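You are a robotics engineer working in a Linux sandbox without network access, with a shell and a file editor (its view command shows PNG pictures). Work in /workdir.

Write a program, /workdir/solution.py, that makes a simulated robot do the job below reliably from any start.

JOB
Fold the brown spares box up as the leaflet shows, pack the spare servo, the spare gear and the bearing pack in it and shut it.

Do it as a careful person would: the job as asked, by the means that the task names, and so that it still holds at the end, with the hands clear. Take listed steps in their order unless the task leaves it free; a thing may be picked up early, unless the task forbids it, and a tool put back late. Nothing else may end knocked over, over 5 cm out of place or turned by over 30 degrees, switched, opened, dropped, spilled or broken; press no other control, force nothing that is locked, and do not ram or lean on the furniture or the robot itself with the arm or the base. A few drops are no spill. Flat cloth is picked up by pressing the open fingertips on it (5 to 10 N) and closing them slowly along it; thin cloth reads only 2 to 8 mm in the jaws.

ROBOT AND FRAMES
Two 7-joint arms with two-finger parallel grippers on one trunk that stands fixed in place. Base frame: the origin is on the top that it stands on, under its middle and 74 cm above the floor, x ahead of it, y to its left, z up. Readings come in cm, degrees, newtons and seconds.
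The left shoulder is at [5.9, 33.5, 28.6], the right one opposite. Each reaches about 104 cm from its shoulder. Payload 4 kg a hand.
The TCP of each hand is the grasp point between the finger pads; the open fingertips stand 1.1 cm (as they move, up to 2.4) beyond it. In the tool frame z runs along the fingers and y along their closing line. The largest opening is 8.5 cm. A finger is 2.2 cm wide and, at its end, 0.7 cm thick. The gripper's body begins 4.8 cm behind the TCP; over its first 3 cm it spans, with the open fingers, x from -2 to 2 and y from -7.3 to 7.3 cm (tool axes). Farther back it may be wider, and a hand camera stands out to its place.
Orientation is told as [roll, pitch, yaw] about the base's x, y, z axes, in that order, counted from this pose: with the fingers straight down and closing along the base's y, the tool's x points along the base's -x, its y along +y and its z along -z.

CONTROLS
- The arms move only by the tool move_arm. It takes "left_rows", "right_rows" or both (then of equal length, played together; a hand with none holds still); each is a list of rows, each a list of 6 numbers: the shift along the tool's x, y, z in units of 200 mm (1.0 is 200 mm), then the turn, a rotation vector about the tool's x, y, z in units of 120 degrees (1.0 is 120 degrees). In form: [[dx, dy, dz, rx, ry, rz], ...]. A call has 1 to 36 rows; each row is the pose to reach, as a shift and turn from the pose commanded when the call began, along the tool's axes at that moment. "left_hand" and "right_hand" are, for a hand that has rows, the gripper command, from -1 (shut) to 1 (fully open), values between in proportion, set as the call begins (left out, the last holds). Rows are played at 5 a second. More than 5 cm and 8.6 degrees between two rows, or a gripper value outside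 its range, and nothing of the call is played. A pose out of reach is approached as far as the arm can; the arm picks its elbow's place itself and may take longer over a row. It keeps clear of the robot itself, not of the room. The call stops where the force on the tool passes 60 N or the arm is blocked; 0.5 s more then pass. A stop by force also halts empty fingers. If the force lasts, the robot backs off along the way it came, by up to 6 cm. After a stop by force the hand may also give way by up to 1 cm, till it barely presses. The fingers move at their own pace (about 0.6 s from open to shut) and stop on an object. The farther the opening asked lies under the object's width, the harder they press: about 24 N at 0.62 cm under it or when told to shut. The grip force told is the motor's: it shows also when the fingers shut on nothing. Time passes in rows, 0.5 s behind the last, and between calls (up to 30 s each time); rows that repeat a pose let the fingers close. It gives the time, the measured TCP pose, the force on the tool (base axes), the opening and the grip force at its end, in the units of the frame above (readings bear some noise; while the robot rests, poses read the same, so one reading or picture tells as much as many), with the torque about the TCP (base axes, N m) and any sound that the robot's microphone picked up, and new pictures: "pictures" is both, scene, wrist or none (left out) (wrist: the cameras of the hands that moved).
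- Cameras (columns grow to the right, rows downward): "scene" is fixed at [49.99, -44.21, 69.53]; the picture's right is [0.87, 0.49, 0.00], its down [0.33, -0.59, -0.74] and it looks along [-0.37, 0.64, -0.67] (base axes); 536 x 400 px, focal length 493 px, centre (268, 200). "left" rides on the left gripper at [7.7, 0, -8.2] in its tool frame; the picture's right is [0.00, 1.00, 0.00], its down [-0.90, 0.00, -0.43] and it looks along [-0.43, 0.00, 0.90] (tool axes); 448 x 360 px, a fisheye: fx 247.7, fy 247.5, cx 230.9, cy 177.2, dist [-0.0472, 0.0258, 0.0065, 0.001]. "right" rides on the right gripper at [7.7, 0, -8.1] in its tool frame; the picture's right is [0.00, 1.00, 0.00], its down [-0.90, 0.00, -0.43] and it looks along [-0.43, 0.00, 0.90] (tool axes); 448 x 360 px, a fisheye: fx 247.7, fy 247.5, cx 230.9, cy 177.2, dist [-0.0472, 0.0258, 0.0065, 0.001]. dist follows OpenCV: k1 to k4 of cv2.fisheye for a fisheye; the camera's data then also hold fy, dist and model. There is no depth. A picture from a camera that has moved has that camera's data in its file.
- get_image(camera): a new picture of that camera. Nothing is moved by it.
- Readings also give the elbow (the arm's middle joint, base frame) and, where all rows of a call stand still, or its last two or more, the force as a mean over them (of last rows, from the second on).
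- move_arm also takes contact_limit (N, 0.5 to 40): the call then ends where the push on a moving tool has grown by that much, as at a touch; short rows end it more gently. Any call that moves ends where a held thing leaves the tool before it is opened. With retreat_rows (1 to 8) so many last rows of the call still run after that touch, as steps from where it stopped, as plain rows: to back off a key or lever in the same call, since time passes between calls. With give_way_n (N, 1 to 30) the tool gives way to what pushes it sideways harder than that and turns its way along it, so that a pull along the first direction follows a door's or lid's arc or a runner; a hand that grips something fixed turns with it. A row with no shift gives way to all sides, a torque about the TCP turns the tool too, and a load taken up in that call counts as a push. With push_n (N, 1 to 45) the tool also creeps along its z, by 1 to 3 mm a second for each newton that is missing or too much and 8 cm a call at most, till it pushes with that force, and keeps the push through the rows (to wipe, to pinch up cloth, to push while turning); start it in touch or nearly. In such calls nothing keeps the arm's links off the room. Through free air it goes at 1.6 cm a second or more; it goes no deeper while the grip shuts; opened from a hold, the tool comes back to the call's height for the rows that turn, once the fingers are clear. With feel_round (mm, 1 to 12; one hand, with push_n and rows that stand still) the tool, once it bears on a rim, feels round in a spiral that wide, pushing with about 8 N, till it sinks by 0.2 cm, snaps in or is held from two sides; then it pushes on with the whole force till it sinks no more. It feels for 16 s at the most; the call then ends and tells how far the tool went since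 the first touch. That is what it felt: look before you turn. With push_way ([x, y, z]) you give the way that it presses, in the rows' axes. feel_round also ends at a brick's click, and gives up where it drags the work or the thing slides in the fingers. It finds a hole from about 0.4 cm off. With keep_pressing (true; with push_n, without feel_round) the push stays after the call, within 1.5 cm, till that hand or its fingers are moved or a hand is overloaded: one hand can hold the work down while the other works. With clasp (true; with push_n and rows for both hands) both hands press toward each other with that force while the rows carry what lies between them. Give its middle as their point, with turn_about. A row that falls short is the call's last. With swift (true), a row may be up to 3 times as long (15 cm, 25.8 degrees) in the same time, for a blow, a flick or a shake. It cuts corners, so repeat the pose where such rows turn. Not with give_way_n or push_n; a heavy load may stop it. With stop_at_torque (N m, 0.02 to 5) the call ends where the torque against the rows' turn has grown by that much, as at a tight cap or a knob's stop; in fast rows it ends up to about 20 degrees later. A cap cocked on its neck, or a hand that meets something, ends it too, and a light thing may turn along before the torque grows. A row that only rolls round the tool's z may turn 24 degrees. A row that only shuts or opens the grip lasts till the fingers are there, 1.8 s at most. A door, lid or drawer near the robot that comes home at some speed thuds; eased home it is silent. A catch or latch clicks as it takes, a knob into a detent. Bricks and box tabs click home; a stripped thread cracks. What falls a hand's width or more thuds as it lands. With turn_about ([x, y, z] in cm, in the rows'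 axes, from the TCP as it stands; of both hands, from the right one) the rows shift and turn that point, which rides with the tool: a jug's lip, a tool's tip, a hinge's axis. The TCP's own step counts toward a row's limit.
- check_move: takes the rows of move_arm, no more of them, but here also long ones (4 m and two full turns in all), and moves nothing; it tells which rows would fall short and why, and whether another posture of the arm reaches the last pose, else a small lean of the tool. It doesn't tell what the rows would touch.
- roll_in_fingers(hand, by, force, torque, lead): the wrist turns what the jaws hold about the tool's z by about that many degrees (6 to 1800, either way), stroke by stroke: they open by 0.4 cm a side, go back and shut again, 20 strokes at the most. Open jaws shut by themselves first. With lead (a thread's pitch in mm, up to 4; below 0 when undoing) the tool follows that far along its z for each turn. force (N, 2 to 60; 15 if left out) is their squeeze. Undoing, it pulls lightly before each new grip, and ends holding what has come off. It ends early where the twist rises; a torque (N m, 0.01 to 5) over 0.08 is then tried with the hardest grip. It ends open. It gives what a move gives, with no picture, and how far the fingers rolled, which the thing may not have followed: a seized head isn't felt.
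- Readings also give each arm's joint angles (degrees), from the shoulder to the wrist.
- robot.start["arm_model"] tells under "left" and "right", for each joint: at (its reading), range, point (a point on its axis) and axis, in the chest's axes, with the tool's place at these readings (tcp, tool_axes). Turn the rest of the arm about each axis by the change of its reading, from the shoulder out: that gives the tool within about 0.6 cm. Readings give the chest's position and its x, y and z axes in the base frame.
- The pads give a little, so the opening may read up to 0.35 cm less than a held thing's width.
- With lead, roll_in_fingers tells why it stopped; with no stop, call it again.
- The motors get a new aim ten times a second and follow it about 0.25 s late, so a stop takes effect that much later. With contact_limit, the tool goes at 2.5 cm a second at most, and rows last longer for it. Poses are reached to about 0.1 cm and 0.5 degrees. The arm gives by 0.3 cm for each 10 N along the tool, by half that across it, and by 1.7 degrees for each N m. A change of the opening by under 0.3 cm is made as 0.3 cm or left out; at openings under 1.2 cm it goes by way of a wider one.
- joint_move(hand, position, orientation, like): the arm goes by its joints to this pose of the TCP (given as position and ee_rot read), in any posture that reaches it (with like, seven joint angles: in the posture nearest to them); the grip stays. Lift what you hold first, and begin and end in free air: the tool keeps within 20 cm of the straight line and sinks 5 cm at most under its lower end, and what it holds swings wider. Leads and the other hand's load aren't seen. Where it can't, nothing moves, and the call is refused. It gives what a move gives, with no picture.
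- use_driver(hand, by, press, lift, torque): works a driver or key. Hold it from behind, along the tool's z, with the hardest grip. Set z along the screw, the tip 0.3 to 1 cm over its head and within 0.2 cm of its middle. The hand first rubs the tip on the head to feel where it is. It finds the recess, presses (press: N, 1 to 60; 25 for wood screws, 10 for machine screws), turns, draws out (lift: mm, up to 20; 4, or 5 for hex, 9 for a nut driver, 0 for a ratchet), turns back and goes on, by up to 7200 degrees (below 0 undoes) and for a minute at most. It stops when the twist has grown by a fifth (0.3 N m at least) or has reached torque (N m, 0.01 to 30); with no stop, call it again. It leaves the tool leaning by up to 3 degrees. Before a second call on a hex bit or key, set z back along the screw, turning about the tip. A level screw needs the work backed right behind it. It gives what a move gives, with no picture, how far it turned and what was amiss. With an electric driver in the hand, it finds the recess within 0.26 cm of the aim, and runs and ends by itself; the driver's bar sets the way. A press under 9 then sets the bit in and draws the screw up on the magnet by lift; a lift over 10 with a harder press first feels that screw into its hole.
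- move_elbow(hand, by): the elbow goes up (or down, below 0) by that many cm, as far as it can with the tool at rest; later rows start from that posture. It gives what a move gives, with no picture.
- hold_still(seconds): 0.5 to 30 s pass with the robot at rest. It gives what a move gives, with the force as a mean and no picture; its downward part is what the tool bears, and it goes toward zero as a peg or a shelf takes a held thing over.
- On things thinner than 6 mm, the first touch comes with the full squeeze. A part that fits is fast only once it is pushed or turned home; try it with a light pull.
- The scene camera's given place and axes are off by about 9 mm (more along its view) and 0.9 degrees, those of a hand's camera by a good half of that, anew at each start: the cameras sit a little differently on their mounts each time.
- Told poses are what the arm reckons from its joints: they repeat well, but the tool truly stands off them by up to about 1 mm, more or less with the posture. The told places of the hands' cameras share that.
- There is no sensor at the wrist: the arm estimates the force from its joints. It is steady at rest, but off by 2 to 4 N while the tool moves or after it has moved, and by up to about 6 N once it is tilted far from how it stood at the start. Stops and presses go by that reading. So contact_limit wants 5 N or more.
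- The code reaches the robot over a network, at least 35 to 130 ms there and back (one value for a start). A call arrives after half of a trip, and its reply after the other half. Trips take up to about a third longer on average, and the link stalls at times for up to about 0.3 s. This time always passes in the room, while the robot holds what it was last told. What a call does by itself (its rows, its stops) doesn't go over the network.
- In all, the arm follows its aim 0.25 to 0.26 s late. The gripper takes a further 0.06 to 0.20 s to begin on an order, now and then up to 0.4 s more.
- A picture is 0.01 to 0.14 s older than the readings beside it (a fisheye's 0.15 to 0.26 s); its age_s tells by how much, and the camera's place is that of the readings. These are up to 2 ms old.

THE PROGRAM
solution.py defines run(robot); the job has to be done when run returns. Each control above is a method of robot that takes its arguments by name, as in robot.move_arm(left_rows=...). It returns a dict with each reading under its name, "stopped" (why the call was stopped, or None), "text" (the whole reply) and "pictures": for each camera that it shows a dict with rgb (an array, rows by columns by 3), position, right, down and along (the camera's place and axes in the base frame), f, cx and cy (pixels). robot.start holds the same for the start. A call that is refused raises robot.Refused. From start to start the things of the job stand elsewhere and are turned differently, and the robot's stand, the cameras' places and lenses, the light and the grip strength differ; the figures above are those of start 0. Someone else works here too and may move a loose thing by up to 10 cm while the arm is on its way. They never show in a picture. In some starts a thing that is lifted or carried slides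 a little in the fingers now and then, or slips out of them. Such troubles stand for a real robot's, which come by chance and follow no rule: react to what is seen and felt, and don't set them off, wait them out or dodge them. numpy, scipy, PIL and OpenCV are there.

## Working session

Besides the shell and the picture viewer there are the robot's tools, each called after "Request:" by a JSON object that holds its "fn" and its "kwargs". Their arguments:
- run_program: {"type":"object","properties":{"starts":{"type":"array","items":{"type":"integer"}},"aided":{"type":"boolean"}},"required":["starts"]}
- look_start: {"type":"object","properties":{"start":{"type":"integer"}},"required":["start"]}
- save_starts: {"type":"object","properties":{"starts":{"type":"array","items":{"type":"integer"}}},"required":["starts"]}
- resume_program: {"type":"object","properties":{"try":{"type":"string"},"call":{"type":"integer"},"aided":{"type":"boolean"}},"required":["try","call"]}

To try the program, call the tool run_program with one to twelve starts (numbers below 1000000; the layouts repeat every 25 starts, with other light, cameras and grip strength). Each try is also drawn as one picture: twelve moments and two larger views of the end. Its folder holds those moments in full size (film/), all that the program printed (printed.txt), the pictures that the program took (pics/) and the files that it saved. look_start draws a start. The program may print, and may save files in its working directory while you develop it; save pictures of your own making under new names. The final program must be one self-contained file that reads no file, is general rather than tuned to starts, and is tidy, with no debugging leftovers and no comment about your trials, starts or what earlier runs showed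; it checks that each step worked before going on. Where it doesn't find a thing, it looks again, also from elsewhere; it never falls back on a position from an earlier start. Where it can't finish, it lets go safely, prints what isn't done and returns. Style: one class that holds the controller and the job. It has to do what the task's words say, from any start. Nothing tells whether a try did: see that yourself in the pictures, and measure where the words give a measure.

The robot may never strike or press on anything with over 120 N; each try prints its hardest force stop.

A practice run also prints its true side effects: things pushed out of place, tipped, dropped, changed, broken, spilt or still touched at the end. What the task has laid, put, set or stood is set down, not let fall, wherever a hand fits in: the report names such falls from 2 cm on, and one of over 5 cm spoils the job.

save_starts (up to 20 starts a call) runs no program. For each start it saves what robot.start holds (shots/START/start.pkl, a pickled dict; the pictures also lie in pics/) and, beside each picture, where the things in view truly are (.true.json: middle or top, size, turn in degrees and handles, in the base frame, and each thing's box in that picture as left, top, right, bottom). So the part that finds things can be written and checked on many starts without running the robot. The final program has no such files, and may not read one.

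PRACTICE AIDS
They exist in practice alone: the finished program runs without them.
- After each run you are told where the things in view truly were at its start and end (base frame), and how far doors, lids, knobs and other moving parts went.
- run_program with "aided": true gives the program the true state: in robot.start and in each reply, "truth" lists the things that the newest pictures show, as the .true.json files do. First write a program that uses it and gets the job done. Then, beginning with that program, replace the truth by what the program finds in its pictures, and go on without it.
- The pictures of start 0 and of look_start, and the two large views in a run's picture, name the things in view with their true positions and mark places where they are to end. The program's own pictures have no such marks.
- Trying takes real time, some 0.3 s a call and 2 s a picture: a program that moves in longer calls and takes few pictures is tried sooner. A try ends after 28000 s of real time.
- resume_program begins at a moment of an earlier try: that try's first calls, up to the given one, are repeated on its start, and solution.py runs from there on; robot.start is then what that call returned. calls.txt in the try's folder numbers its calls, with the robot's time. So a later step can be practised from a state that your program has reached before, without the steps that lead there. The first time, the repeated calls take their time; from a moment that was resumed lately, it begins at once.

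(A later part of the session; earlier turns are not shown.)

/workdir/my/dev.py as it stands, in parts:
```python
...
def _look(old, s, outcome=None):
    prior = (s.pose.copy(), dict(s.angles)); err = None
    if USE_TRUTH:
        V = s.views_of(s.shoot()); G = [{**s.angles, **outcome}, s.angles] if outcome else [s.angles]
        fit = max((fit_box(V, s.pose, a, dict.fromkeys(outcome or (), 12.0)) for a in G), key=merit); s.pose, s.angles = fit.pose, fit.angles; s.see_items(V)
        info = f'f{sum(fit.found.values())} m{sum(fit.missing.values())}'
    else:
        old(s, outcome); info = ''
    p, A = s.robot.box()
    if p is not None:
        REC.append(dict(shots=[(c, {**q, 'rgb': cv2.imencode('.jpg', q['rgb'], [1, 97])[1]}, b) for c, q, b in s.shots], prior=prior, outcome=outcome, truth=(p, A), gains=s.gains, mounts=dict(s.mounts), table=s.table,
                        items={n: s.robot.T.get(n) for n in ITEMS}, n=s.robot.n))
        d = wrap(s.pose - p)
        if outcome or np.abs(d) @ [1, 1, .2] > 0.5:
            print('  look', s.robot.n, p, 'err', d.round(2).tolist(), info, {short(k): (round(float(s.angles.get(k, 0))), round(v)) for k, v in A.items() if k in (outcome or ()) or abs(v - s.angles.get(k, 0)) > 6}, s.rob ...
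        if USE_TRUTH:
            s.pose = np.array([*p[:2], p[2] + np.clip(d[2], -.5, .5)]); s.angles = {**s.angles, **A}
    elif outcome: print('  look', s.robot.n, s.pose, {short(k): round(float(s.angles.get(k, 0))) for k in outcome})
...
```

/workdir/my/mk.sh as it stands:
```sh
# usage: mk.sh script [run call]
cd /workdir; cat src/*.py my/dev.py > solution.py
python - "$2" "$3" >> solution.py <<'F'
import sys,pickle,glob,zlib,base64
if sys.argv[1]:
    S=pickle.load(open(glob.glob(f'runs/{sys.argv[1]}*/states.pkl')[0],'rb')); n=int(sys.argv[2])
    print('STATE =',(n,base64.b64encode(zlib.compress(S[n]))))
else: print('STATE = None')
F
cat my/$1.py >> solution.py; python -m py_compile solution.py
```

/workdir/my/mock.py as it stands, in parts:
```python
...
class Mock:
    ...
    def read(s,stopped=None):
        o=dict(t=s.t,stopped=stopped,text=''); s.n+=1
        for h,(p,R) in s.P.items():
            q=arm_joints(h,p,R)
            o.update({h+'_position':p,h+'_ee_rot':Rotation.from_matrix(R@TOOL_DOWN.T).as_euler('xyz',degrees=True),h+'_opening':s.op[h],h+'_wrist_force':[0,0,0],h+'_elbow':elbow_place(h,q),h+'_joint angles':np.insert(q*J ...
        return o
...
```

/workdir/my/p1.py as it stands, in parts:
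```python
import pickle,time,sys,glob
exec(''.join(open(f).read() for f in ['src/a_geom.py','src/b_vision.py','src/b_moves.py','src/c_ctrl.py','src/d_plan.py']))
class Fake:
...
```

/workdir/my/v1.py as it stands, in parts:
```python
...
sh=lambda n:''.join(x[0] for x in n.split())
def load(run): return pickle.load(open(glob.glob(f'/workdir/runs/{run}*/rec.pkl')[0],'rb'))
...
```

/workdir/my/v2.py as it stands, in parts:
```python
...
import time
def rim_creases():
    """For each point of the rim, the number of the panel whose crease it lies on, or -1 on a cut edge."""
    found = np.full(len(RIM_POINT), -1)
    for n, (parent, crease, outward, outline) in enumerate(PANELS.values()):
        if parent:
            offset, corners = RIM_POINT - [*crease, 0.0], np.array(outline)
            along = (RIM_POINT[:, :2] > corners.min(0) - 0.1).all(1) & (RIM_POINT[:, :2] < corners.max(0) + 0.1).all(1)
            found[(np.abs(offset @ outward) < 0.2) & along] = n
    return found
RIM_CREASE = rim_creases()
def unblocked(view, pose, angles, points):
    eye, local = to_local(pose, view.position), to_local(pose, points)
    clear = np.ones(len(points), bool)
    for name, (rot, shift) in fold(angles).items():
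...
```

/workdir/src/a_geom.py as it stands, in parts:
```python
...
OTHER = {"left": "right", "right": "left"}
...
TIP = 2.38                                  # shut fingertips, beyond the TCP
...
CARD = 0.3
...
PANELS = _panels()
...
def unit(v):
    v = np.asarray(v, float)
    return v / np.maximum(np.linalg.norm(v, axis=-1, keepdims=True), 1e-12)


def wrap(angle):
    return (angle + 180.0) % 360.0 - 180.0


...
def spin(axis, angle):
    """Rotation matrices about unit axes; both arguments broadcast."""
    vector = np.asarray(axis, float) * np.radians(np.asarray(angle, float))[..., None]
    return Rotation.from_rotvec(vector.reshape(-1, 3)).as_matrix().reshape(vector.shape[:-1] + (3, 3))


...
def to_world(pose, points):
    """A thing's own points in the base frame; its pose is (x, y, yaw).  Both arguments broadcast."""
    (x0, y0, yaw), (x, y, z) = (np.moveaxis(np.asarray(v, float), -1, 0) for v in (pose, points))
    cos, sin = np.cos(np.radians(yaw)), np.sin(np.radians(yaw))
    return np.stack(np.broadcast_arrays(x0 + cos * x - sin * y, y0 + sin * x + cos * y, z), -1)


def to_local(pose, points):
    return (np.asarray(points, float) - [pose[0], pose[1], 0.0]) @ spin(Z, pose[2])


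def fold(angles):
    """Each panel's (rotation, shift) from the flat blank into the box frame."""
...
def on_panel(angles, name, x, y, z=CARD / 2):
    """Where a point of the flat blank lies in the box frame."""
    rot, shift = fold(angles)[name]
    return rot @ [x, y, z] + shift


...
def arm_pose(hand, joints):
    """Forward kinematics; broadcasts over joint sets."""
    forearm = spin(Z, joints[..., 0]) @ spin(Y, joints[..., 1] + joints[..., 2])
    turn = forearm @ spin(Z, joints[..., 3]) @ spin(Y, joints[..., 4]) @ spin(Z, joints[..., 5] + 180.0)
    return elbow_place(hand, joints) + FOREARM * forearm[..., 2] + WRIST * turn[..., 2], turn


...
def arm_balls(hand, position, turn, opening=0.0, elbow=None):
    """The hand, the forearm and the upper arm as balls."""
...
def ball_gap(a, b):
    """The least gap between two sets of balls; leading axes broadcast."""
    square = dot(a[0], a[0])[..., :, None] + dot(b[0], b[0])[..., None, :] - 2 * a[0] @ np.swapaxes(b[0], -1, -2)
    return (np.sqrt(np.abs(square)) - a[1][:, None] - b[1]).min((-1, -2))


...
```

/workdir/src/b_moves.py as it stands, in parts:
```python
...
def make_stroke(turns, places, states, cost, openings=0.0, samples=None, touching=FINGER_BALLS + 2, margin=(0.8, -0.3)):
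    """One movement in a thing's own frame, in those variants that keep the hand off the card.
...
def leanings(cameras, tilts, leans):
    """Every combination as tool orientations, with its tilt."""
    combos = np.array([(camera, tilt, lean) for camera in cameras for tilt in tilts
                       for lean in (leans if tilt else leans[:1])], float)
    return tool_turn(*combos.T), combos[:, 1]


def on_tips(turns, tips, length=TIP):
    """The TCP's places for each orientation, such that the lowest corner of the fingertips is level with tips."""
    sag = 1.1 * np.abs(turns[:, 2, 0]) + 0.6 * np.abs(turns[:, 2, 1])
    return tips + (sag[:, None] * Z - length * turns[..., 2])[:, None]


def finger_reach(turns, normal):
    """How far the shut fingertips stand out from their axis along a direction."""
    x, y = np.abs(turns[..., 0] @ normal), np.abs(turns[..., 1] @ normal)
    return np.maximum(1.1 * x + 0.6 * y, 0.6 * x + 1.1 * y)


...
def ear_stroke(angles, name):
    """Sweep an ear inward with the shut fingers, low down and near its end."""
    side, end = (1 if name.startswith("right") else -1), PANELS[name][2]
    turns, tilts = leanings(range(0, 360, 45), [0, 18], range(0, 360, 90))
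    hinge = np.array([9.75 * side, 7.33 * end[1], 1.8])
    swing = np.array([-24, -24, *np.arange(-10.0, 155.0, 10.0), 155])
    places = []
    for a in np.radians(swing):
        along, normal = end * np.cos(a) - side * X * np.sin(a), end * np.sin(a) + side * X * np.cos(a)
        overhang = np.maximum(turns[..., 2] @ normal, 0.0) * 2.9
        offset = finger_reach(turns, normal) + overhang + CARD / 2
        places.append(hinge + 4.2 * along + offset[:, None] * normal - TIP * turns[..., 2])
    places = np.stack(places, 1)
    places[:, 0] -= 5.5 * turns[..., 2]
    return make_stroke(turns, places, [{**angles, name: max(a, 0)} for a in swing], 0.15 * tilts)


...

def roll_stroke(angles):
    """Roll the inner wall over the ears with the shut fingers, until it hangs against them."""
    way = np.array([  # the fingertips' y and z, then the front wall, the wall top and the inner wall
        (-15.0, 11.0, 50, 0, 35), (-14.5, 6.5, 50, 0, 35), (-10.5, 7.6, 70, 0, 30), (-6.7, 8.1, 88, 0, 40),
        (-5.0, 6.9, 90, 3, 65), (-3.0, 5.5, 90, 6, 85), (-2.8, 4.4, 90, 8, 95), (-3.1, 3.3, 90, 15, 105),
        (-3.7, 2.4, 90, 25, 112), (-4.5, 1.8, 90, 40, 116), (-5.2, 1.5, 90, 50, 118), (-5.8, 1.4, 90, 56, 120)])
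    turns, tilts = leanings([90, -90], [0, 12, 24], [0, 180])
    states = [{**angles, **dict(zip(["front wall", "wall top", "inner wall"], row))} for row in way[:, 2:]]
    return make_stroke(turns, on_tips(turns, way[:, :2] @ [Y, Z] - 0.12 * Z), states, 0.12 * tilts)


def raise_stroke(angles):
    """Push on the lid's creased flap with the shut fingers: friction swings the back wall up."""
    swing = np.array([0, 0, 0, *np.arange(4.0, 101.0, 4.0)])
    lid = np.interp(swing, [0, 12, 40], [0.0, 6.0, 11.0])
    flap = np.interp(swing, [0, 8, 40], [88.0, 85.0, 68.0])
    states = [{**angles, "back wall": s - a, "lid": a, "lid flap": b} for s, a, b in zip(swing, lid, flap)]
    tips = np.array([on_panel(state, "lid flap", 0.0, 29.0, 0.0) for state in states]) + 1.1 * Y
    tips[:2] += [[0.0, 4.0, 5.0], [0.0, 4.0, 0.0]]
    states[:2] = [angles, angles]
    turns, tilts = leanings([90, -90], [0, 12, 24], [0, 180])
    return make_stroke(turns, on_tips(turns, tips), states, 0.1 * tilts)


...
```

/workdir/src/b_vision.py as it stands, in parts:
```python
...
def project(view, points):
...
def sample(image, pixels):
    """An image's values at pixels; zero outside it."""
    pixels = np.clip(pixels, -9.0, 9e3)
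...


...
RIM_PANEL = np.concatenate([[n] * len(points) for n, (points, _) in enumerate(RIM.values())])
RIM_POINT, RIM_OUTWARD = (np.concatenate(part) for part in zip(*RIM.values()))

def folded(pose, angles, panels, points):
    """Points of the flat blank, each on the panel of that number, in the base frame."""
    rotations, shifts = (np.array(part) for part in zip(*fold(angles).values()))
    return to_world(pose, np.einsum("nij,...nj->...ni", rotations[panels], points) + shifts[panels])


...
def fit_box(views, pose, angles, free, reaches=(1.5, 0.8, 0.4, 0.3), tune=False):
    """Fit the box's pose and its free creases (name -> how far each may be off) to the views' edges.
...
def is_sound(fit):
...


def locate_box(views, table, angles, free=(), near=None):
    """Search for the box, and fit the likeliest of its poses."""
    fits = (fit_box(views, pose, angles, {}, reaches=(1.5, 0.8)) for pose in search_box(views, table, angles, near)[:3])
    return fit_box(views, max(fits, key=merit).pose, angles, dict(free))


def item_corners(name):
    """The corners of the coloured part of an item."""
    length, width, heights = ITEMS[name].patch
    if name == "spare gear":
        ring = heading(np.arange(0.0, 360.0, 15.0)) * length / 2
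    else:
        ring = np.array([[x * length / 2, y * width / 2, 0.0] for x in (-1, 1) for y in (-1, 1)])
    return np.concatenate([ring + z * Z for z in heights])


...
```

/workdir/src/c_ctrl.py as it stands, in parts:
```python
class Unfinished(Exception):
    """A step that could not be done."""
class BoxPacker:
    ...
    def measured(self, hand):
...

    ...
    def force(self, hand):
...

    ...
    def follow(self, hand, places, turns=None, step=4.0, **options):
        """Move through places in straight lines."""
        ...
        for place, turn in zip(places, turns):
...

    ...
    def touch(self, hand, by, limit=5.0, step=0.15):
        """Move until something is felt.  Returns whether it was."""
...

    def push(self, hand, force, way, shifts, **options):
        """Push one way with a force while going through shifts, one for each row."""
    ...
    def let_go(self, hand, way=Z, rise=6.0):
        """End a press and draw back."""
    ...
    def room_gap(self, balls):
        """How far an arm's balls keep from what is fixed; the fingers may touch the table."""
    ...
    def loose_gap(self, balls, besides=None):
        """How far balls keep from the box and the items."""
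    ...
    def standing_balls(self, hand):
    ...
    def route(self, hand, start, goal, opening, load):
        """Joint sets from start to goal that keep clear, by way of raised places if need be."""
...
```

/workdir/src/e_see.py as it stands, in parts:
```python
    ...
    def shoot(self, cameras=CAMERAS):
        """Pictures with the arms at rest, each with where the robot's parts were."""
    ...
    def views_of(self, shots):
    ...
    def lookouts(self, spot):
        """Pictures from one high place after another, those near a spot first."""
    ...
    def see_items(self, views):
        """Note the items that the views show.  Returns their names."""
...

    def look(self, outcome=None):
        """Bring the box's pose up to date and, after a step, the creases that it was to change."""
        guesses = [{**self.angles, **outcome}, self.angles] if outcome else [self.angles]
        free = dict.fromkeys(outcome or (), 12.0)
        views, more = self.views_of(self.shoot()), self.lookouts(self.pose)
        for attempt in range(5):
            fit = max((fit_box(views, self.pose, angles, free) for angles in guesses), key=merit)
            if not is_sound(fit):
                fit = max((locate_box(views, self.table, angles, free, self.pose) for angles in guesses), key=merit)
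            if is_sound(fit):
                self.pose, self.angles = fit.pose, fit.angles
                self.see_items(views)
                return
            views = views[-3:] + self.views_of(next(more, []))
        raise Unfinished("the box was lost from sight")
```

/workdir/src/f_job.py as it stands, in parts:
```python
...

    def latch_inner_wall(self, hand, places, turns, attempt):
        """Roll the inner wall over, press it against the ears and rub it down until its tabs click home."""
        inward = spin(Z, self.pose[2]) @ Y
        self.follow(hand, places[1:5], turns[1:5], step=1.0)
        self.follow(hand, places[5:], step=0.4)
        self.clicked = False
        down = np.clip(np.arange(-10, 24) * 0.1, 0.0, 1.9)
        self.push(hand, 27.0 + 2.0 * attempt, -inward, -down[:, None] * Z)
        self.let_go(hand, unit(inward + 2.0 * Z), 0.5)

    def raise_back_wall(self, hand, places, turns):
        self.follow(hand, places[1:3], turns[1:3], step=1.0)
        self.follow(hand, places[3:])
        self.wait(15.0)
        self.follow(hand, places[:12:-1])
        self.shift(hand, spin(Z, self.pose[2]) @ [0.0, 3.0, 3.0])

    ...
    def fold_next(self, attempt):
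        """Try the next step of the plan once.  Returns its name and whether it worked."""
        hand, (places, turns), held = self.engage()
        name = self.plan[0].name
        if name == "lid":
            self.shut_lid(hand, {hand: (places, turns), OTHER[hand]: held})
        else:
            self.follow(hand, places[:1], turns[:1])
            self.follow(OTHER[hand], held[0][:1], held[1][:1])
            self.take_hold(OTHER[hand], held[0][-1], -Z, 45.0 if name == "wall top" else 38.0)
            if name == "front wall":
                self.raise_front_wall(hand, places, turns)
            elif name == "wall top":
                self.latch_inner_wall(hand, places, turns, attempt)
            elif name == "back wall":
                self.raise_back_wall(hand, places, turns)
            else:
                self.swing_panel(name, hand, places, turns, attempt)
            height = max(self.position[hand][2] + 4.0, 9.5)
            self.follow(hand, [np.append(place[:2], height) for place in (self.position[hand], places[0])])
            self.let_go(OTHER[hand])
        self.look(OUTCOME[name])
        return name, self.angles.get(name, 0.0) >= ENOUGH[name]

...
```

```bash
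cd /workdir; python - <<'E'
import re
def sub(f,a,b):
    s=open(f).read(); assert s.count(a)==1,(f,a,s.count(a)); open(f,'w').write(s.replace(a,b))
sub('src/b_vision.py','''def folded(pose, angles, panels, points):''','''def rim_creases():
    """For each point of the rim, the number of the panel whose crease it lies on, or -1 on a cut edge."""
    found = np.full(len(RIM_POINT), -1)
    for n, (_, crease, outward, outline) in list(enumerate(PANELS.values()))[1:]:
        along = (RIM_POINT[:, :2] > np.min(outline, 0) - 0.1) & (RIM_POINT[:, :2] < np.max(outline, 0) + 0.1)
        found[along.all(1) & (np.abs((RIM_POINT - [*crease, 0.0]) @ outward) < 0.2)] = n
    return found


RIM_CREASE = rim_creases()


def folded(pose, angles, panels, points):''')
sub('src/b_vision.py','''def item_corners(name):''','''def in_sight(view, pose, angles, points):
    """Whether no panel stands between the camera and each point."""
    eye, local = to_local(pose, view.position), to_local(pose, points)
    clear = np.ones(len(points), bool)
    for name, (rot, shift) in fold(angles).items():
        a, b = ((place - shift) @ rot - CARD / 2 * Z for place in (local, eye))
        hit = (a + (b - a) * (a[:, 2] / (a[:, 2] - b[2]))[:, None])[:, :2]
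        within = (hit > np.min(PANELS[name][3], 0)) & (hit < np.max(PANELS[name][3], 0))
        clear &= ~(within.all(1) & (a[:, 2] * np.sign(b[2]) < -0.1))
    return clear


def likeness(views, pose, angles):
    """How well a state of the box fits: its cut edges and folds show as lines, and its panels not as table."""
    marked = np.array([angles.get(name, 0.0) > 30 for name in PANELS] + [True])[RIM_CREASE]
    edge, ahead, within = (folded(pose, angles, RIM_PANEL, RIM_POINT + CARD / 2 * Z + step)
                           for step in (0.0, 0.1 * np.cross(Z, RIM_OUTWARD), -0.6 * RIM_OUTWARD))
    score = 0.0
    for view in views:
        pixels = project(view, edge)
        normals = unit((project(view, ahead) - pixels)[:, ::-1] * [1, -1])
        span = 0.5 + CARD * view.focal[0] / np.linalg.norm(edge - view.position, axis=-1)
        line = pixels + np.linspace(-1, 1, 9)[:, None, None] * span[:, None] * normals
        seen = marked & (sample(~view.hidden, line).min(0) > 0.9) & in_sight(view, pose, angles, edge)
        contrast = np.minimum(np.ptp(sample(view.shade, line), axis=0) / 0.2, 1.0)
        score += 2.0 * (seen * (contrast - 0.6) - sample(view.colours["table"], project(view, within))).sum()
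    return score


def read_creases(views, pose, guess, names):
    """Turn the named creases one by one to where they fit best; unseen ones stay as guessed."""
    angles, trials = dict(guess), np.arange(-6.0, 125.0, 2.0)
    for name in names + names[:-1]:
        scores = np.array([likeness(views, pose, {**angles, name: a}) for a in trials])
        scores -= 0.25 * np.minimum(np.abs(trials - guess.get(name, 0.0)), 30.0)
        angles[name] = float(trials[np.argmax(np.convolve(scores - scores.min(), [1, 2, 3, 2, 1], "same"))])
    return angles


def item_corners(name):''')
s=open('src/e_see.py').read(); i=s.index('    def look(self')
open('src/e_see.py','w').write(s[:i]+'''    def look(self, outcome=None):
        """Bring the box's pose up to date and, after a step, the creases that it was to change."""
        guesses = [{**self.angles, **outcome}, self.angles] if outcome else [self.angles]
        names = list(outcome or ())[:3]
        views, more = self.views_of(self.shoot()), self.lookouts(self.pose)
        for _ in range(5):
            for searching in (False, True):
                fit = read_box(views, guesses, names, self.pose, self.table if searching else None)
                if is_sound(fit):
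                    self.pose, self.angles = fit.pose, fit.angles
                    self.see_items(views)
                    return
            views = views[-3:] + self.views_of(next(more, []))
        raise Unfinished("the box was lost from sight")
''')
sub('src/b_vision.py','''def item_corners(name):''','''def read_box(views, guesses, names, near, table=None):
    """The box's likeliest state, from guesses at its creases; with the table given, its pose is searched for."""
    fits = []
    for guess in guesses:
        fit = fit_box(views, near, guess, {}) if table is None else locate_box(views, table, guess, near)
        if names:
            fit = fit_box(views, fit.pose, read_creases(views, fit.pose, guess, names), dict.fromkeys(names, 3.0))
        fits.append(fit)
    return max(fits, key=lambda fit: likeness(views, fit.pose, fit.angles) + 8.0 * (fit is fits[0]))


def item_corners(name):''')
sub('src/b_vision.py','def locate_box(views, table, angles, free=(), near=None):','def locate_box(views, table, angles, near=None):')
sub('src/b_vision.py','return fit_box(views, max(fits, key=merit).pose, angles, dict(free))','return fit_box(views, max(fits, key=merit).pose, angles, {})')

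# ears
sub('src/b_moves.py','''    """Sweep an ear inward with the shut fingers, low down and near its end."""''','''    """Sweep an ear inward with the shut fingers, low down and near its end.

    The fingers never lean across the side wall, which would then fold in the ear's stead.
    """''')
sub('src/b_moves.py','leanings(range(0, 360, 45), [0, 18], range(0, 360, 90))\n    hinge = np.array([9.75 * side, 7.33 * end[1], 1.8])\n    swing = np.array([-24, -24, *np.arange(-10.0, 155.0, 10.0), 155])','leanings(range(0, 360, 45), [0, 18], [90, -90])\n    hinge = np.array([9.75 * side, 7.33 * end[1], 1.0])\n    swing = np.array([-24, -24, *np.arange(-10.0, 155.0, 10.0), 158])')
sub('src/b_moves.py','''        overhang = np.maximum(turns[..., 2] @ normal, 0.0) * 2.9
        offset = finger_reach(turns, normal) + overhang + CARD / 2
        places.append(hinge + 4.2 * along + offset[:, None] * normal - TIP * turns[..., 2])
    places = np.stack(places, 1)''','''        overhang = np.maximum(turns[..., 2] @ normal, 0.0) * 3.7
        offset = finger_reach(turns, normal) + overhang + CARD / 2
        places.append(hinge + 4.2 * along + offset[:, None] * normal)
    places = on_tips(turns, np.stack(places, 1))''')
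# roll
s=open('src/b_moves.py').read(); i=s.index('def roll_stroke'); j=s.index('def raise_stroke')
open('src/b_moves.py','w').write(s[:i]+'''def roll_path(angles):
    """Push the front wall up by the inner wall, then roll that over the ears: the fingertips' places, and the creases."""
    first, top, inner = (angles.get(name, 0.0) for name in ("front wall", "wall top", "inner wall"))
    states = [{**angles, "front wall": a} for a in np.linspace(min(first, 80.0), 90.0, 4)]
    tips = [on_panel(state, "inner wall", 0.0, -16.2, 0.0) - 1.1 * Y for state in states]
    tips[:0] = [tips[0] + [0.0, -2.0, 4.5], tips[0] + [0.0, -2.0, 0.6]]
    states[:0] = [angles, angles]
    for y, z, *creases in ((-5.0, 6.8, 3, 65), (-3.0, 5.4, 6, 85), (-2.8, 4.3, 8, 95), (-3.0, 3.2, 15, 105),
                           (-3.6, 2.3, 25, 112), (-4.5, 1.7, 40, 116), (-5.2, 1.5, 50, 118), (-5.9, 1.5, 56, 120)):
        if z < tips[5][2] - 0.4:
            tips.append(np.array([0.0, y, z]))
            states.append({**states[5], **dict(zip(["wall top", "inner wall"], creases))})
    return np.array(tips), states


def roll_stroke(angles):
    tips, states = roll_path(angles)
    turns, tilts = leanings([90, -90], [0, 12, 24], [0, 180])
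    return make_stroke(turns, on_tips(turns, tips), states, 0.12 * tilts)


'''+s[j:])
s=open('src/f_job.py').read(); i=s.index('    def latch_inner_wall'); j=s.index('    def raise_back_wall')
open('src/f_job.py','w').write(s[:i]+'''    def latch_inner_wall(self, hand):
        """Roll the inner wall over, press it against the ears and rub it down until its tabs click home."""
        frame = spin(Z, self.pose[2])
        places = to_world(self.pose, on_tips((frame.T @ self.turn[hand])[None], roll_path(self.angles)[0])[0])
        inward = frame @ Y
        self.follow(hand, places[:6], step=1.0)
        self.clicked = False
        for squeeze in (31.0, 35.0):
            if self.follow(hand, places[6:], step=0.15):
                break
            for _ in range(12):
                if self.force(hand) @ inward > squeeze or self.shift(hand, -0.3 * inward, step=0.15):
                    break
            for _ in range(10):
                home = self.clicked
                if np.linalg.norm(self.force(hand)) > 52.0 or self.shift(hand, -0.22 * Z, step=0.11) or home:
                    break
            if self.clicked:
                break
            self.follow(hand, [self.measured(hand)[0] - 0.7 * inward], step=0.3)
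            places = np.repeat([self.position[hand] + (places[-1] - self.position[hand]) * Z], 7, 0)
        self.follow(hand, [self.measured(hand)[0] + 0.3 * Z], step=0.3)
        self.shift(hand, 1.5 * inward, step=0.5)

'''+s[j:])
sub('src/f_job.py','self.latch_inner_wall(hand, places, turns, attempt)','self.latch_inner_wall(hand)')
sub('my/dev.py','''        V = s.views_of(s.shoot()); G = [{**s.angles, **outcome}, s.angles] if outcome else [s.angles]
        fit = max((fit_box(V, s.pose, a, dict.fromkeys(outcome or (), 12.0)) for a in G), key=merit); s.pose''','''        V = s.views_of(s.shoot()); G = [{**s.angles, **outcome}, s.angles] if outcome else [s.angles]
        fit = read_box(V, G, list(outcome or ())[:3], s.pose); s.pose''')
E
cat > my/v3.py <<'E'
exec(open('/workdir/my/v1.py').read().split("if __name__")[0])
import time
for run in sys.argv[1:]:
  for r in load(run):
    if not r['outcome']: continue
    V=views(r); pose,A=r['prior']; O=r['outcome']; T={**A,**r['truth'][1]}; t=time.time()
    f=read_box(V,[{**A,**O},A],list(O)[:3],pose); s=''
    if not is_sound(f): f=read_box(V,[{**A,**O},A],list(O)[:3],pose,r['table']); s='searched'
    print(r['n'],{sh(k):(round(f.angles[k]),round(T[k])) for k in list(O)[:3]},wrap(f.pose-r['truth'][0]),sum(f.found.values()),sum(f.missing.values()),is_sound(f),s,f'{time.time()-t:.1f}s')
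E
python my/v3.py 057; sh my/mk.sh jt 057 371
```

```text
126 {'rs': (78, 83)} [-0.1 -0.1  0.1] 317 3 True  1.6s
153 {'ls': (82, 82)} [ 0.1 -0.2 -0.5] 351 9 True  1.5s
177 {'rbe': (92, 90)} [-0.1  0.1 -0.3] 285 18 True  1.6s
203 {'rfe': (90, 91)} [-0.  -0.1 -0.5] 245 0 True  1.5s
227 {'lfe': (15, 13)} [-0.1  0.  -0. ] 276 2 True  1.7s
269 {'lfe': (35, 35)} [-0.1 -0.1 -0. ] 338 4 True  1.6s
293 {'lfe': (90, 91)} [-0.1 -0.1 -0.4] 318 6 True  1.6s
319 {'lbe': (92, 90)} [-0.1  0.  -0.6] 352 6 True  1.6s
344 {'iw': (67, 67)} [-0.  -0.2 -0.7] 257 4 True  1.6s
371 {'fw': (51, 50), 'iw': (33, 34)} [-0.  -0.  -0.6] 293 2 True  3.5s
396 {'fw': (40, 52), 'wt': (36, 14), 'iw': (74, 68)} [-0.5  0.7 -1.5] 179 18 True  5.5s
439 {'fw': (12, 19), 'wt': (60, 7), 'iw': (110, 54)} [-0.   0.  -0.1] 188 0 True  5.3s
464 {'fw': (20, 20), 'wt': (6, 6), 'iw': (54, 54)} [ 0.1 -0.1  0.4] 214 0 True  5.4s
489 {'fw': (14, 13), 'wt': (6, 6), 'iw': (54, 54)} [ 0.1 -0.  -0.3] 197 0 True  5.3s
```

Request:
{"fn": "resume_program", "kwargs": {"try": "057_start22", "call": 371, "aided": true}}

```text
start 22: the program ran to its end; ended at 1212 s after 282 calls; force stops 0; side effects: none; picture: runs/065_start22/film.png
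truly, at the start (base frame, cm): brown spares box middle [25.5, -21.3, 0.2], turned 12.0 degrees; spare servo middle [25.2, -60.3, 1.0], turned 97.0 degrees; brown spares box inside top [25.4, -21.1, 0.3], turned 12.0 degrees; spare gear middle [26.5, -52.2, 1.0], turned 30.0 degrees; bearing pack middle [26.1, 18.0, 1.1], turned -119.0 degrees; brown spares box inner wall middle [28.7, -36.5, 0.2], turned to 0.0 degrees (shut 90.0, open 0.0); brown spares box right front ear middle [39.4, -28.8, 0.2], turned to -0.0 degrees (shut 90.0, open 0.0); brown spares box wall top middle [28.1, -33.8, 0.2], turned to -0.0 degrees (shut 90.0, open 0.0); brown spares box front wall middle [27.5, -31.1, 0.2], turned to -0.0 degrees (shut 90.0, open 0.0); brown spares box right back ear middle [35.2, -9.0, 0.2], turned to 0.0 degrees (shut 90.0, open 0.0); brown spares box right lid wing middle [32.1, 0.5, 0.2], turned to 0.0 degrees (shut 90.0, open 0.0); brown spares box right side middle [37.3, -18.8, 0.2], turned to 0.0 degrees (shut 90.0, open 0.0); brown spares box left front ear middle [15.8, -33.8, 0.2], turned to -0.0 degrees (shut 90.0, open 0.0); brown spares box back wall middle [23.4, -11.4, 0.2], turned to -0.0 degrees (shut 90.0, open 0.0); brown spares box lid middle [21.4, -2.1, 0.2], turned to 0.0 degrees (shut 90.0, open 0.0)
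truly, at the end (base frame, cm): 
truly, parts that move: brown spares box inner wall turns from 90 (shut) to 0 (open) degrees: 0 at the start, 0 to 123.6 on the way, 101.5 at the end; brown spares box right front ear turns from 90 (shut) to 0 (open) degrees: -0 at the start, -0 to 95.9 on the way, 89.6 at the end; brown spares box wall top turns from 90 (shut) to 0 (open) degrees: -0 at the start, -1.2 to 81.5 on the way, 77.7 at the end; brown spares box front wall turns from 90 (shut) to 0 (open) degrees: -0 at the start, -12 to 91.6 on the way, 89.6 at the end; brown spares box right back ear turns from 90 (shut) to 0 (open) degrees: 0 at the start, 0 to 90.1 on the way, 89.4 at the end; brown spares box right lid wing turns from 90 (shut) to 0 (open) degrees: 0 at the start, 0 to 160.4 on the way, 95.1 at the end; brown spares box right side turns from 90 (shut) to 0 (open) degrees: 0 at the start, 0 to 89.9 on the way, 89.8 at the end; brown spares box left front ear turns from 90 (shut) to 0 (open) degrees: -0 at the start, -0.7 to 152 on the way, 89.6 at the end
== 371 wall top t=682
    39 heard: click, click
  look 48 [31.6 -2.6 10. ] err [0.01, -0.07, 0.39] f285 m1 {'iw': (90, 100), 'wt': (99, 79), 'fw': (90, 90), 'rs': (90, 89), 'lfe': (90, 90), 'rfe': (90, 90), 'ls': (90, 89)} 
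== 419 right lid wing t=754
  top left [-0.2  1.4  3.5] j3 0.0
  look 77 [31.6 -2.5 10. ] err [-0.01, -0.07, 0.33] f405 m1 {'rlw': (94, 96)} 
== 448 lid flap t=824
  top left [-1.4  2.8 25.3] j3 15.7
  look 102 [31.6 -2.5 10. ] err [-0.07, 0.02, 0.29] f373 m0 {'lf': (43, 43)} 
== 473 left lid wing t=865
  top right [-1.9 -1.3  2.3] j3 -45.6
  look 129 [31.7 -2.5 11. ] err [-0.06, -0.13, -0.44] f360 m4 {'llw': (99, 95)} 
== 500 back wall t=923
  look 155 [31.7 -2.4 10. ] err [0.02, -0.11, 0.14] f295 m1 {'bw': (35, 39), 'lid': (8, 3), 'lf': (43, 50)} 
  tow 172 [32. -2. 10.] -> [ 25.4  -0.3 -63.4] goal [ 25.  -0. -63.]
== 543 pack spare servo
  carry 186 spare servo [ 25. -60. -85.] -> [ 29.4 -65.1 -80.6] True ([28.9, -65.3, 1.0], 0)
  carry 206 spare servo [ 29. -65. -81.] -> [ 21.6   3.1 -90.9] True ([22.0, 3.5, 1.3], 0)
== 577 pack spare gear
  carry 225 spare gear [ 27. -52.   0.] -> [27.9  1.   0. ] True ([28.2, 1.2, 1.3], 0)
== 596 pack bearing pack
  carry 244 bearing pack [  2.  14. 122.] -> [26.1 -5.2 91.4] True ([26.2, -4.9, 1.4], 0)
== 615 lid t=1109
  look 277 [ 25.3  -0.4 -63. ] err [0.01, -0.05, -0.54] f572 m0 {'rbe': (90, 89), 'lbe': (90, 90), 'bw': (88, 88), 'lid': (89, 94), 'lf': (112, 85)} 
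FINISHED
t=1212 calls=282 real=270
```

View /workdir/runs/065_start22/film.png

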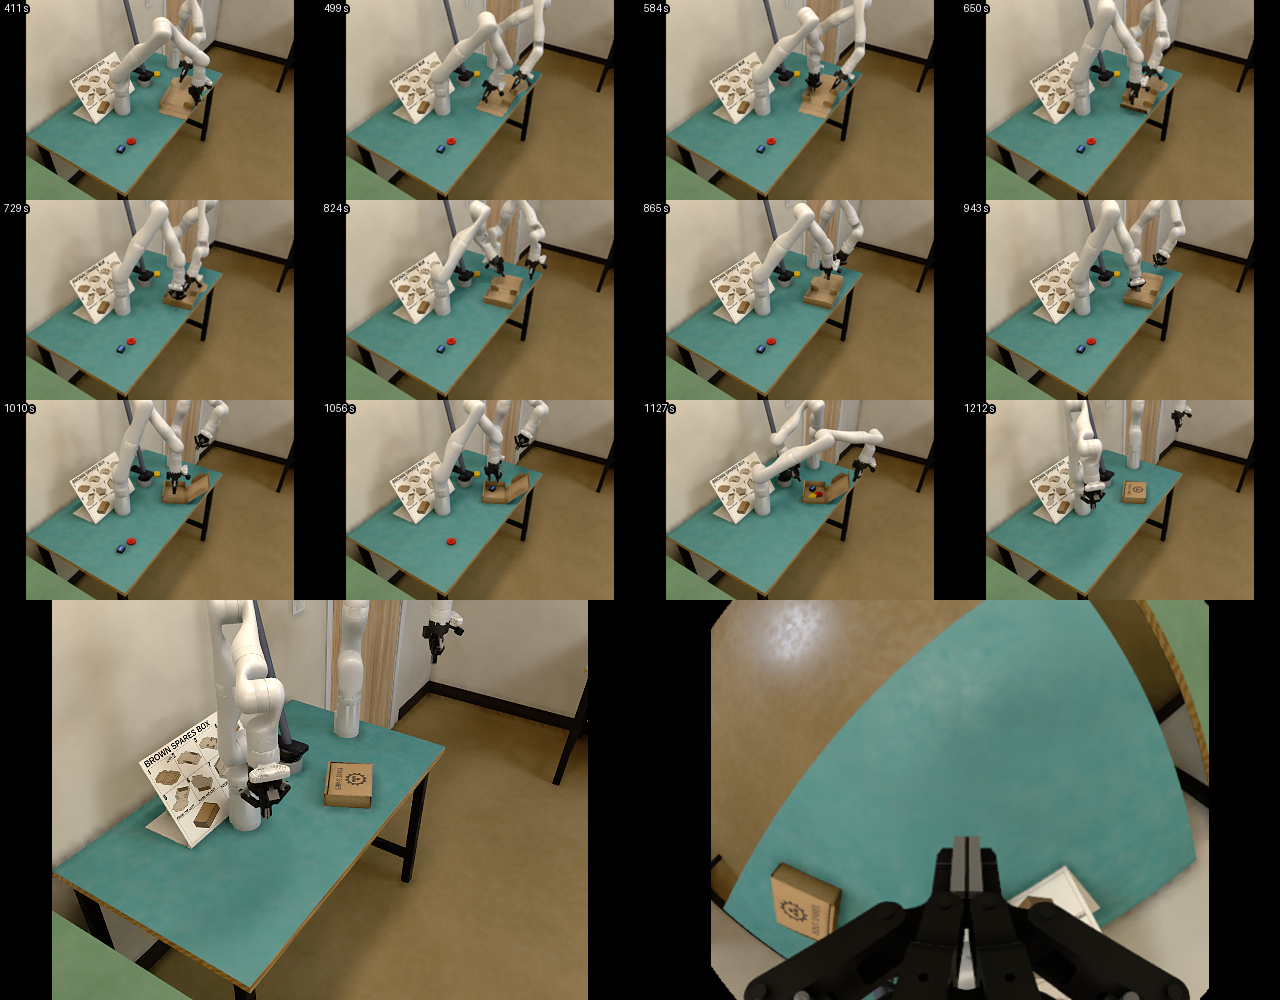

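```bash
cd /workdir; python - <<'E'
def sub(f,a,b):
    s=open(f).read(); assert s.count(a)==1,(f,a,s.count(a)); open(f,'w').write(s.replace(a,b))
sub('src/f_job.py','''        self.shift(hand, 1.5 * inward, step=0.5)

''','''        self.shift(hand, 1.5 * inward, step=0.5)
        if self.clicked:
            over, ridge = to_world(self.pose, on_tips(turn, np.array([[0.0, -4.5, 7.0], [0.0, -7.3, 7.0]]))[0])
            self.follow(hand, [over, ridge], step=2.0)
            self.touch(hand, -2.5 * Z)
            self.push(hand, 45.0, -Z, np.zeros((20, 3)))
            self.let_go(hand, rise=1.0)

''')
sub('src/f_job.py','''        places = to_world(self.pose, on_tips((frame.T @ self.turn[hand])[None], roll_path(self.angles)[0])[0])
        inward = frame @ Y
''','''        turn, inward = (frame.T @ self.turn[hand])[None], frame @ Y
        places = to_world(self.pose, on_tips(turn, roll_path(self.angles)[0])[0])
''')
E
cat my/mock.py
```

```text
import pickle,time,sys,glob,traceback
exec(compile(''.join(open(f).read() for f in sorted(glob.glob('src/*.py'))),'solution.py','exec'))
np.set_printoptions(suppress=True,linewidth=200,precision=0)
W=pickle.load(open('my/world.pkl','rb'))
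class Mock:
    class Refused(Exception): pass
    def __init__(s,n):
        s.start=pickle.load(open(f'shots/{n}/start.pkl','rb')); s.P={}; s.op={h:8.5 for h in HANDS}; s.t=0; s.n=0; s.width=0.29; s.minroom=99
        for h in HANDS:
            d=(np.array(s.start[h+'_position'])-SHOULDER[h])*[1,1,0]; p=SHOULDER[h]*[1,1,0]+np.clip(np.linalg.norm(d),32,40)*unit(d)+44*Z
            s.P[h]=(p,tool_turn(azimuth_of(d)))
        s.start=s.read()
    def read(s,stopped=None):
        o=dict(t=s.t,stopped=stopped,text=''); s.n+=1
        for h,(p,R) in s.P.items():
            q=arm_joints(h,p,R)
            o.update({h+'_position':p,h+'_ee_rot':Rotation.from_matrix(R@TOOL_DOWN.T).as_euler('xyz',degrees=True),h+'_opening':s.op[h],h+'_wrist_force':[0,0,0],h+'_elbow':elbow_place(h,q),h+'_joint angles':np.insert(q*JOINT_SIGN[h],2,0)})
        return o
    def hold_still(s,seconds): s.t+=seconds; return s.read()
    def move_arm(s,**k):
        h='left' if 'left_rows' in k else 'right'; rows=np.array(k[h+'_rows']); p,R=s.P[h]; assert 1<=len(rows)<=36
        d=np.diff(np.vstack([np.zeros(6),rows]),axis=0); assert np.linalg.norm(d[:,:3],axis=1).max()*20<=5.0
        rot=Rotation.from_rotvec(np.vstack([np.zeros(3),rows[:,3:]*120]),degrees=True); assert np.degrees((rot[:-1].inv()*rot[1:]).magnitude().max())<8.6
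        if h+'_hand' in k: s.op[h]=max((k[h+'_hand']+1)*4.25,s.width)
        st=None
        if k.get('contact_limit',99)<6: rows=rows[:max(1,len(rows)*8//18)]; st='as was asked'
        P=p+20*rows[:,:3]@R.T; RR=R@rot[1:len(rows)+1].as_matrix(); q=arm_joints(h,P,RR); B=arm_balls(h,P,RR,s.op[h])
        o=OTHER[h]; g=ball_gap(B,arm_balls(o,*s.P[o],s.op[o])).min(); j=joint_room(q).min(); r=s.b.room_gap(B).min()
        if j<-1.5 or g<0.5 or r<0.3: print('   WARN',s.where,h,'joint',round(j),np.minimum(q-JOINT_LOW,JOINT_HIGH-q).min(0).argmin(),'gap',round(g,1),'room',round(r,1),[f.name for f in traceback.extract_stack()[-6:-1]])
        s.P[h]=(P[-1],RR[-1]); s.t+=0.2*len(rows)+0.6; return s.read(st)
class B(BoxPacker):
    def survey(s):
        w=s.w; s.table=w['table']; s.room=room_distances(w['leaflet'],w['walls']); s.pose=w['pose']; s.items={k:v.copy() for k,v in w['items'].items() if np.isfinite(v).all()}; s.items['spare gear'][2]=0
    def shoot(s,c=CAMERAS): s.robot.t+=0.5; return [0]
    def views_of(s,x): return x
    def calibrate(s,v,p): s.robot.ncal=len(v)
    def see_items(s,v): return list(ITEMS)
    def look(s,outcome=None): s.angles={**s.angles,**(outcome or {})}
    def fold_next(s,a): s.robot.where=s.plan[0].name; return super().fold_next(a)
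    def park(s,h): s.parks+=1; super().park(h)
    def tow(s,g): s.tows+=1; s.robot.where='tow'; super().tow(g)
    def choose_grasp(s,name,*a):
        c=super().choose_grasp(name,*a); s.c=c
        if c: s.robot.width=s.grasps[name].widths[c[1]]
        return c
    def carry(s,name,*a):
        s.robot.where=name; p=s.items[name]; r=super().carry(name,*a); s.robot.width=0.29
        if r: s.items[name]=s.c[2]
        s.log+=f' {name.split()[1]}{p[:2]}->'+(f'{s.c[0][0]}{s.c[2][:2]}' if r else 'NONE'); return r
for n in map(int,sys.argv[1:]):
    m=Mock(n); b=B(m); m.b=b; m.where=''; m.ncal=0; b.w=W[n]; b.parks=b.tows=0; b.log=''; t0=time.time()
    try: b.do_job(); r='ok'
    except Unfinished as e: r=f'FAIL {m.where}: {e} {[f.name for f in traceback.extract_tb(e.__traceback__)[2:]]}'
    print(n,r,f't={m.t:.0f} calls={m.n} cpu={time.time()-t0:.0f} parks={b.parks} tows={b.tows} cal={m.ncal}',b.log,flush=True)
```

```bash
cd /workdir; python - <<'E'
s=open('my/mock.py').read()
s=s.replace('''    def choose_grasp(s''','''    def route(s,hand,start,goal,opening,load):
        t=time.time(); r=super().route(hand,start,goal,opening,load)
        if r is None:
            o=''
            for q in (start,goal):
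                p,R=arm_pose(hand,q); Bl=arm_balls(hand,p,R,opening)
                o+=f' | p{p} q{q} room {s.room_gap(Bl):.1f} loose {s.loose_gap(Bl,load):.1f} other {ball_gap(Bl,s.standing_balls(OTHER[hand])):.1f}'
            print('   NOROUTE',s.robot.where,hand,load,o,'other at',s.position[OTHER[hand]],[f.name for f in traceback.extract_stack()[-6:-1]],f'{time.time()-t:.0f}s')
            pickle.dump((hand,start,goal,opening,load,s.pose,s.angles,s.items,s.reading,s.w),open(f'my/route_{n}_{s.robot.n}.pkl','wb'))
        return r
    def choose_grasp(s''')
open('my/mock.py','w').write(s)
E
rm -f my/route_*; (python my/mock.py 1 3 6 > my/o1.txt 2>&1 &  python my/mock.py 7 14 16 > my/o2.txt 2>&1; wait); cat my/o1.txt my/o2.txt | cut -c1-420
```

```text
   NOROUTE spare servo right None  | p[ 42. -50.  44.] q[-26.  12.  68.   0. 100.  -0.] room 4.0 loose 41.9 other 32.1 | p[ 5. 15. 10.] q[ 92.  37.  97.   0.  47. -71.] room 4.6 loose 6.4 other 5.5 other at [33.  4. 44.] ['clear_items', 'carry', 'carry', 'go', 'travel'] 1s
   NOROUTE tow right None  | p[  3. -16.  11.] q[134.  27. 134. -24.  52. -13.] room 4.4 loose 13.3 other 14.2 | p[ 45. -47.  30.] q[-20.  16.  89.   0.  75.   0.] room 4.2 loose 25.3 other 11.6 other at [ 24. -17.  10.] ['tow', 'make_room', 'park', 'park', 'travel'] 1s
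1 FAIL tow: the right arm finds no clear way ['do_steps', 'fold_next', 'fold_next', 'engage', 'reach_station', 'tow', 'tow', 'make_room', 'park', 'park', 'travel'] t=208 calls=73 cpu=16 parks=3 tows=2 cal=7  servo[ 5. 15.]->r[ 38. -50.] gear[19. 13.]->r[ 50. -50.]
   NOROUTE spare gear right None  | p[-11. -21.  10.] q[132.  38. 116.   9.  66.   6.] room 4.0 loose 5.5 other 8.8 | p[ 36. -44.  30.] q[-20.   3. 105.   0.  72.   0.] room 4.6 loose 36.1 other 7.5 other at [ 18. -19.  10.] ['carry', 'make_room', 'park', 'park', 'travel'] 1s
3 FAIL spare gear: the right arm finds no clear way ['reach_station', 'clear_items', 'carry', 'carry', 'make_room', 'park', 'park', 'travel'] t=33 calls=17 cpu=16 parks=1 tows=0 cal=0  servo[  6. -22.]->r[-10. -22.]
   NOROUTE spare servo right None  | p[ 36. -59.  44.] q[-41.  12.  68.   0. 100.  -0.] room 3.9 loose 37.8 other 33.2 | p[24. 17. 10.] q[70. 42. 85.  0. 53. -5.] room 5.0 loose 6.4 other 3.3 other at [33.  4. 44.] ['clear_items', 'carry', 'carry', 'go', 'travel'] 1s
   NOROUTE lid right None  | p[35. 32. 10.] q[ 66.  71.  21.   0.  88. -24.] room 4.5 loose 3.7 other 2.3 | p[14. 14. 15.] q[  88.   27.  105.  -19.   41. -111.] room 4.4 loose 3.6 other 16.9 other at [45. 34. 13.] ['do_steps', 'fold_next', 'fold_next', 'engage', 'travel'] 1s
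6 ok t=1060 calls=453 cpu=18 parks=9 tows=5 cal=7  servo[24. 17.]->r[ 38. -42.] gear[7. 9.]->r[ 30. -50.] pack[ 22. -44.]->r[ 22. -58.] servo[ 38. -42.]->r[40. 24.] gear[ 30. -50.]->r[33. 26.] pack[ 22. -58.]->r[35. 32.]
   NOROUTE tow right None  | p[-22. -18.  10.] q[137.  24. 127.  26.  35.  55.] room 4.1 loose 5.4 other 41.9 | p[15. 23.  8.] q[ 70.  51.  74.  22.  62. -25.] room 4.0 loose 25.3 other 11.5 other at [40. 54. 44.] ['reach_station', 'tow', 'tow', 'go', 'travel'] 1s
   NOROUTE tow right None  | p[-22. -18.  10.] q[137.  24. 127.  26.  35.  55.] room 4.1 loose 5.4 other 43.0 | p[15. 23.  8.] q[ 70.  51.  74.  22.  62. -25.] room 4.0 loose 25.3 other 11.7 other at [38. 60. 30.] ['reach_station', 'tow', 'tow', 'go', 'travel'] 1s
7 FAIL tow: the right arm finds no clear way ['reach_station', 'tow', 'tow', 'go', 'travel'] t=59 calls=31 cpu=19 parks=1 tows=1 cal=0  servo[ 27. -15.]->r[-10. -18.] gear[ 12. -16.]->r[-22. -18.]
   NOROUTE left lid wing right None  | p[45. 41. 11.] q[ 70.  67.  38. -27.  49.  21.] room 4.4 loose 8.8 other 1.7 | p[ 31. -12.  30.] q[ 40.   3. 105.   0.  72.  -0.] room 1.4 loose 34.6 other 30.8 other at [59. 28. 10.] ['engage', 'go', 'park', 'park', 'travel'] 1s
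14 FAIL left lid wing: the right arm finds no clear way ['do_steps', 'fold_next', 'fold_next', 'engage', 'go', 'park', 'park', 'travel'] t=655 calls=302 cpu=8 parks=5 tows=3 cal=7  servo[48. 51.]->l[46. 66.] gear[25. 58.]->l[58. 62.]
   NOROUTE bearing pack right bearing pack  | p[13.  8. 10.] q[76. 39. 95.  7. 60. 19.] room 4.0 loose 51.6 other 13.5 | p[-18.  -2.  10.] q[132.  37.  99.  -5.  58. -15.] room 4.7 loose 84.9 other 43.2 other at [50. 62.  9.] ['clear_items', 'carry', 'carry', 'go', 'travel'] 1s
   NOROUTE bearing pack right bearing pack  | p[13.  8. 10.] q[76. 39. 95.  7. 60. 19.] room 4.0 loose 51.6 other 15.5 | p[-18.  -2.  10.] q[132.  37.  99.  -5.  58. -15.] room 4.7 loose 84.9 other 34.6 other at [-15.  69.  30.] ['clear_items', 'carry', 'carry', 'go', 'travel'] 1s
16 FAIL bearing pack: the right arm finds no clear way ['reach_station', 'clear_items', 'carry', 'carry', 'go', 'travel'] t=54 calls=35 cpu=11 parks=1 tows=0 cal=0  servo[32. 63.]->l[42. 70.] gear[47. 58.]->l[50. 62.]
```

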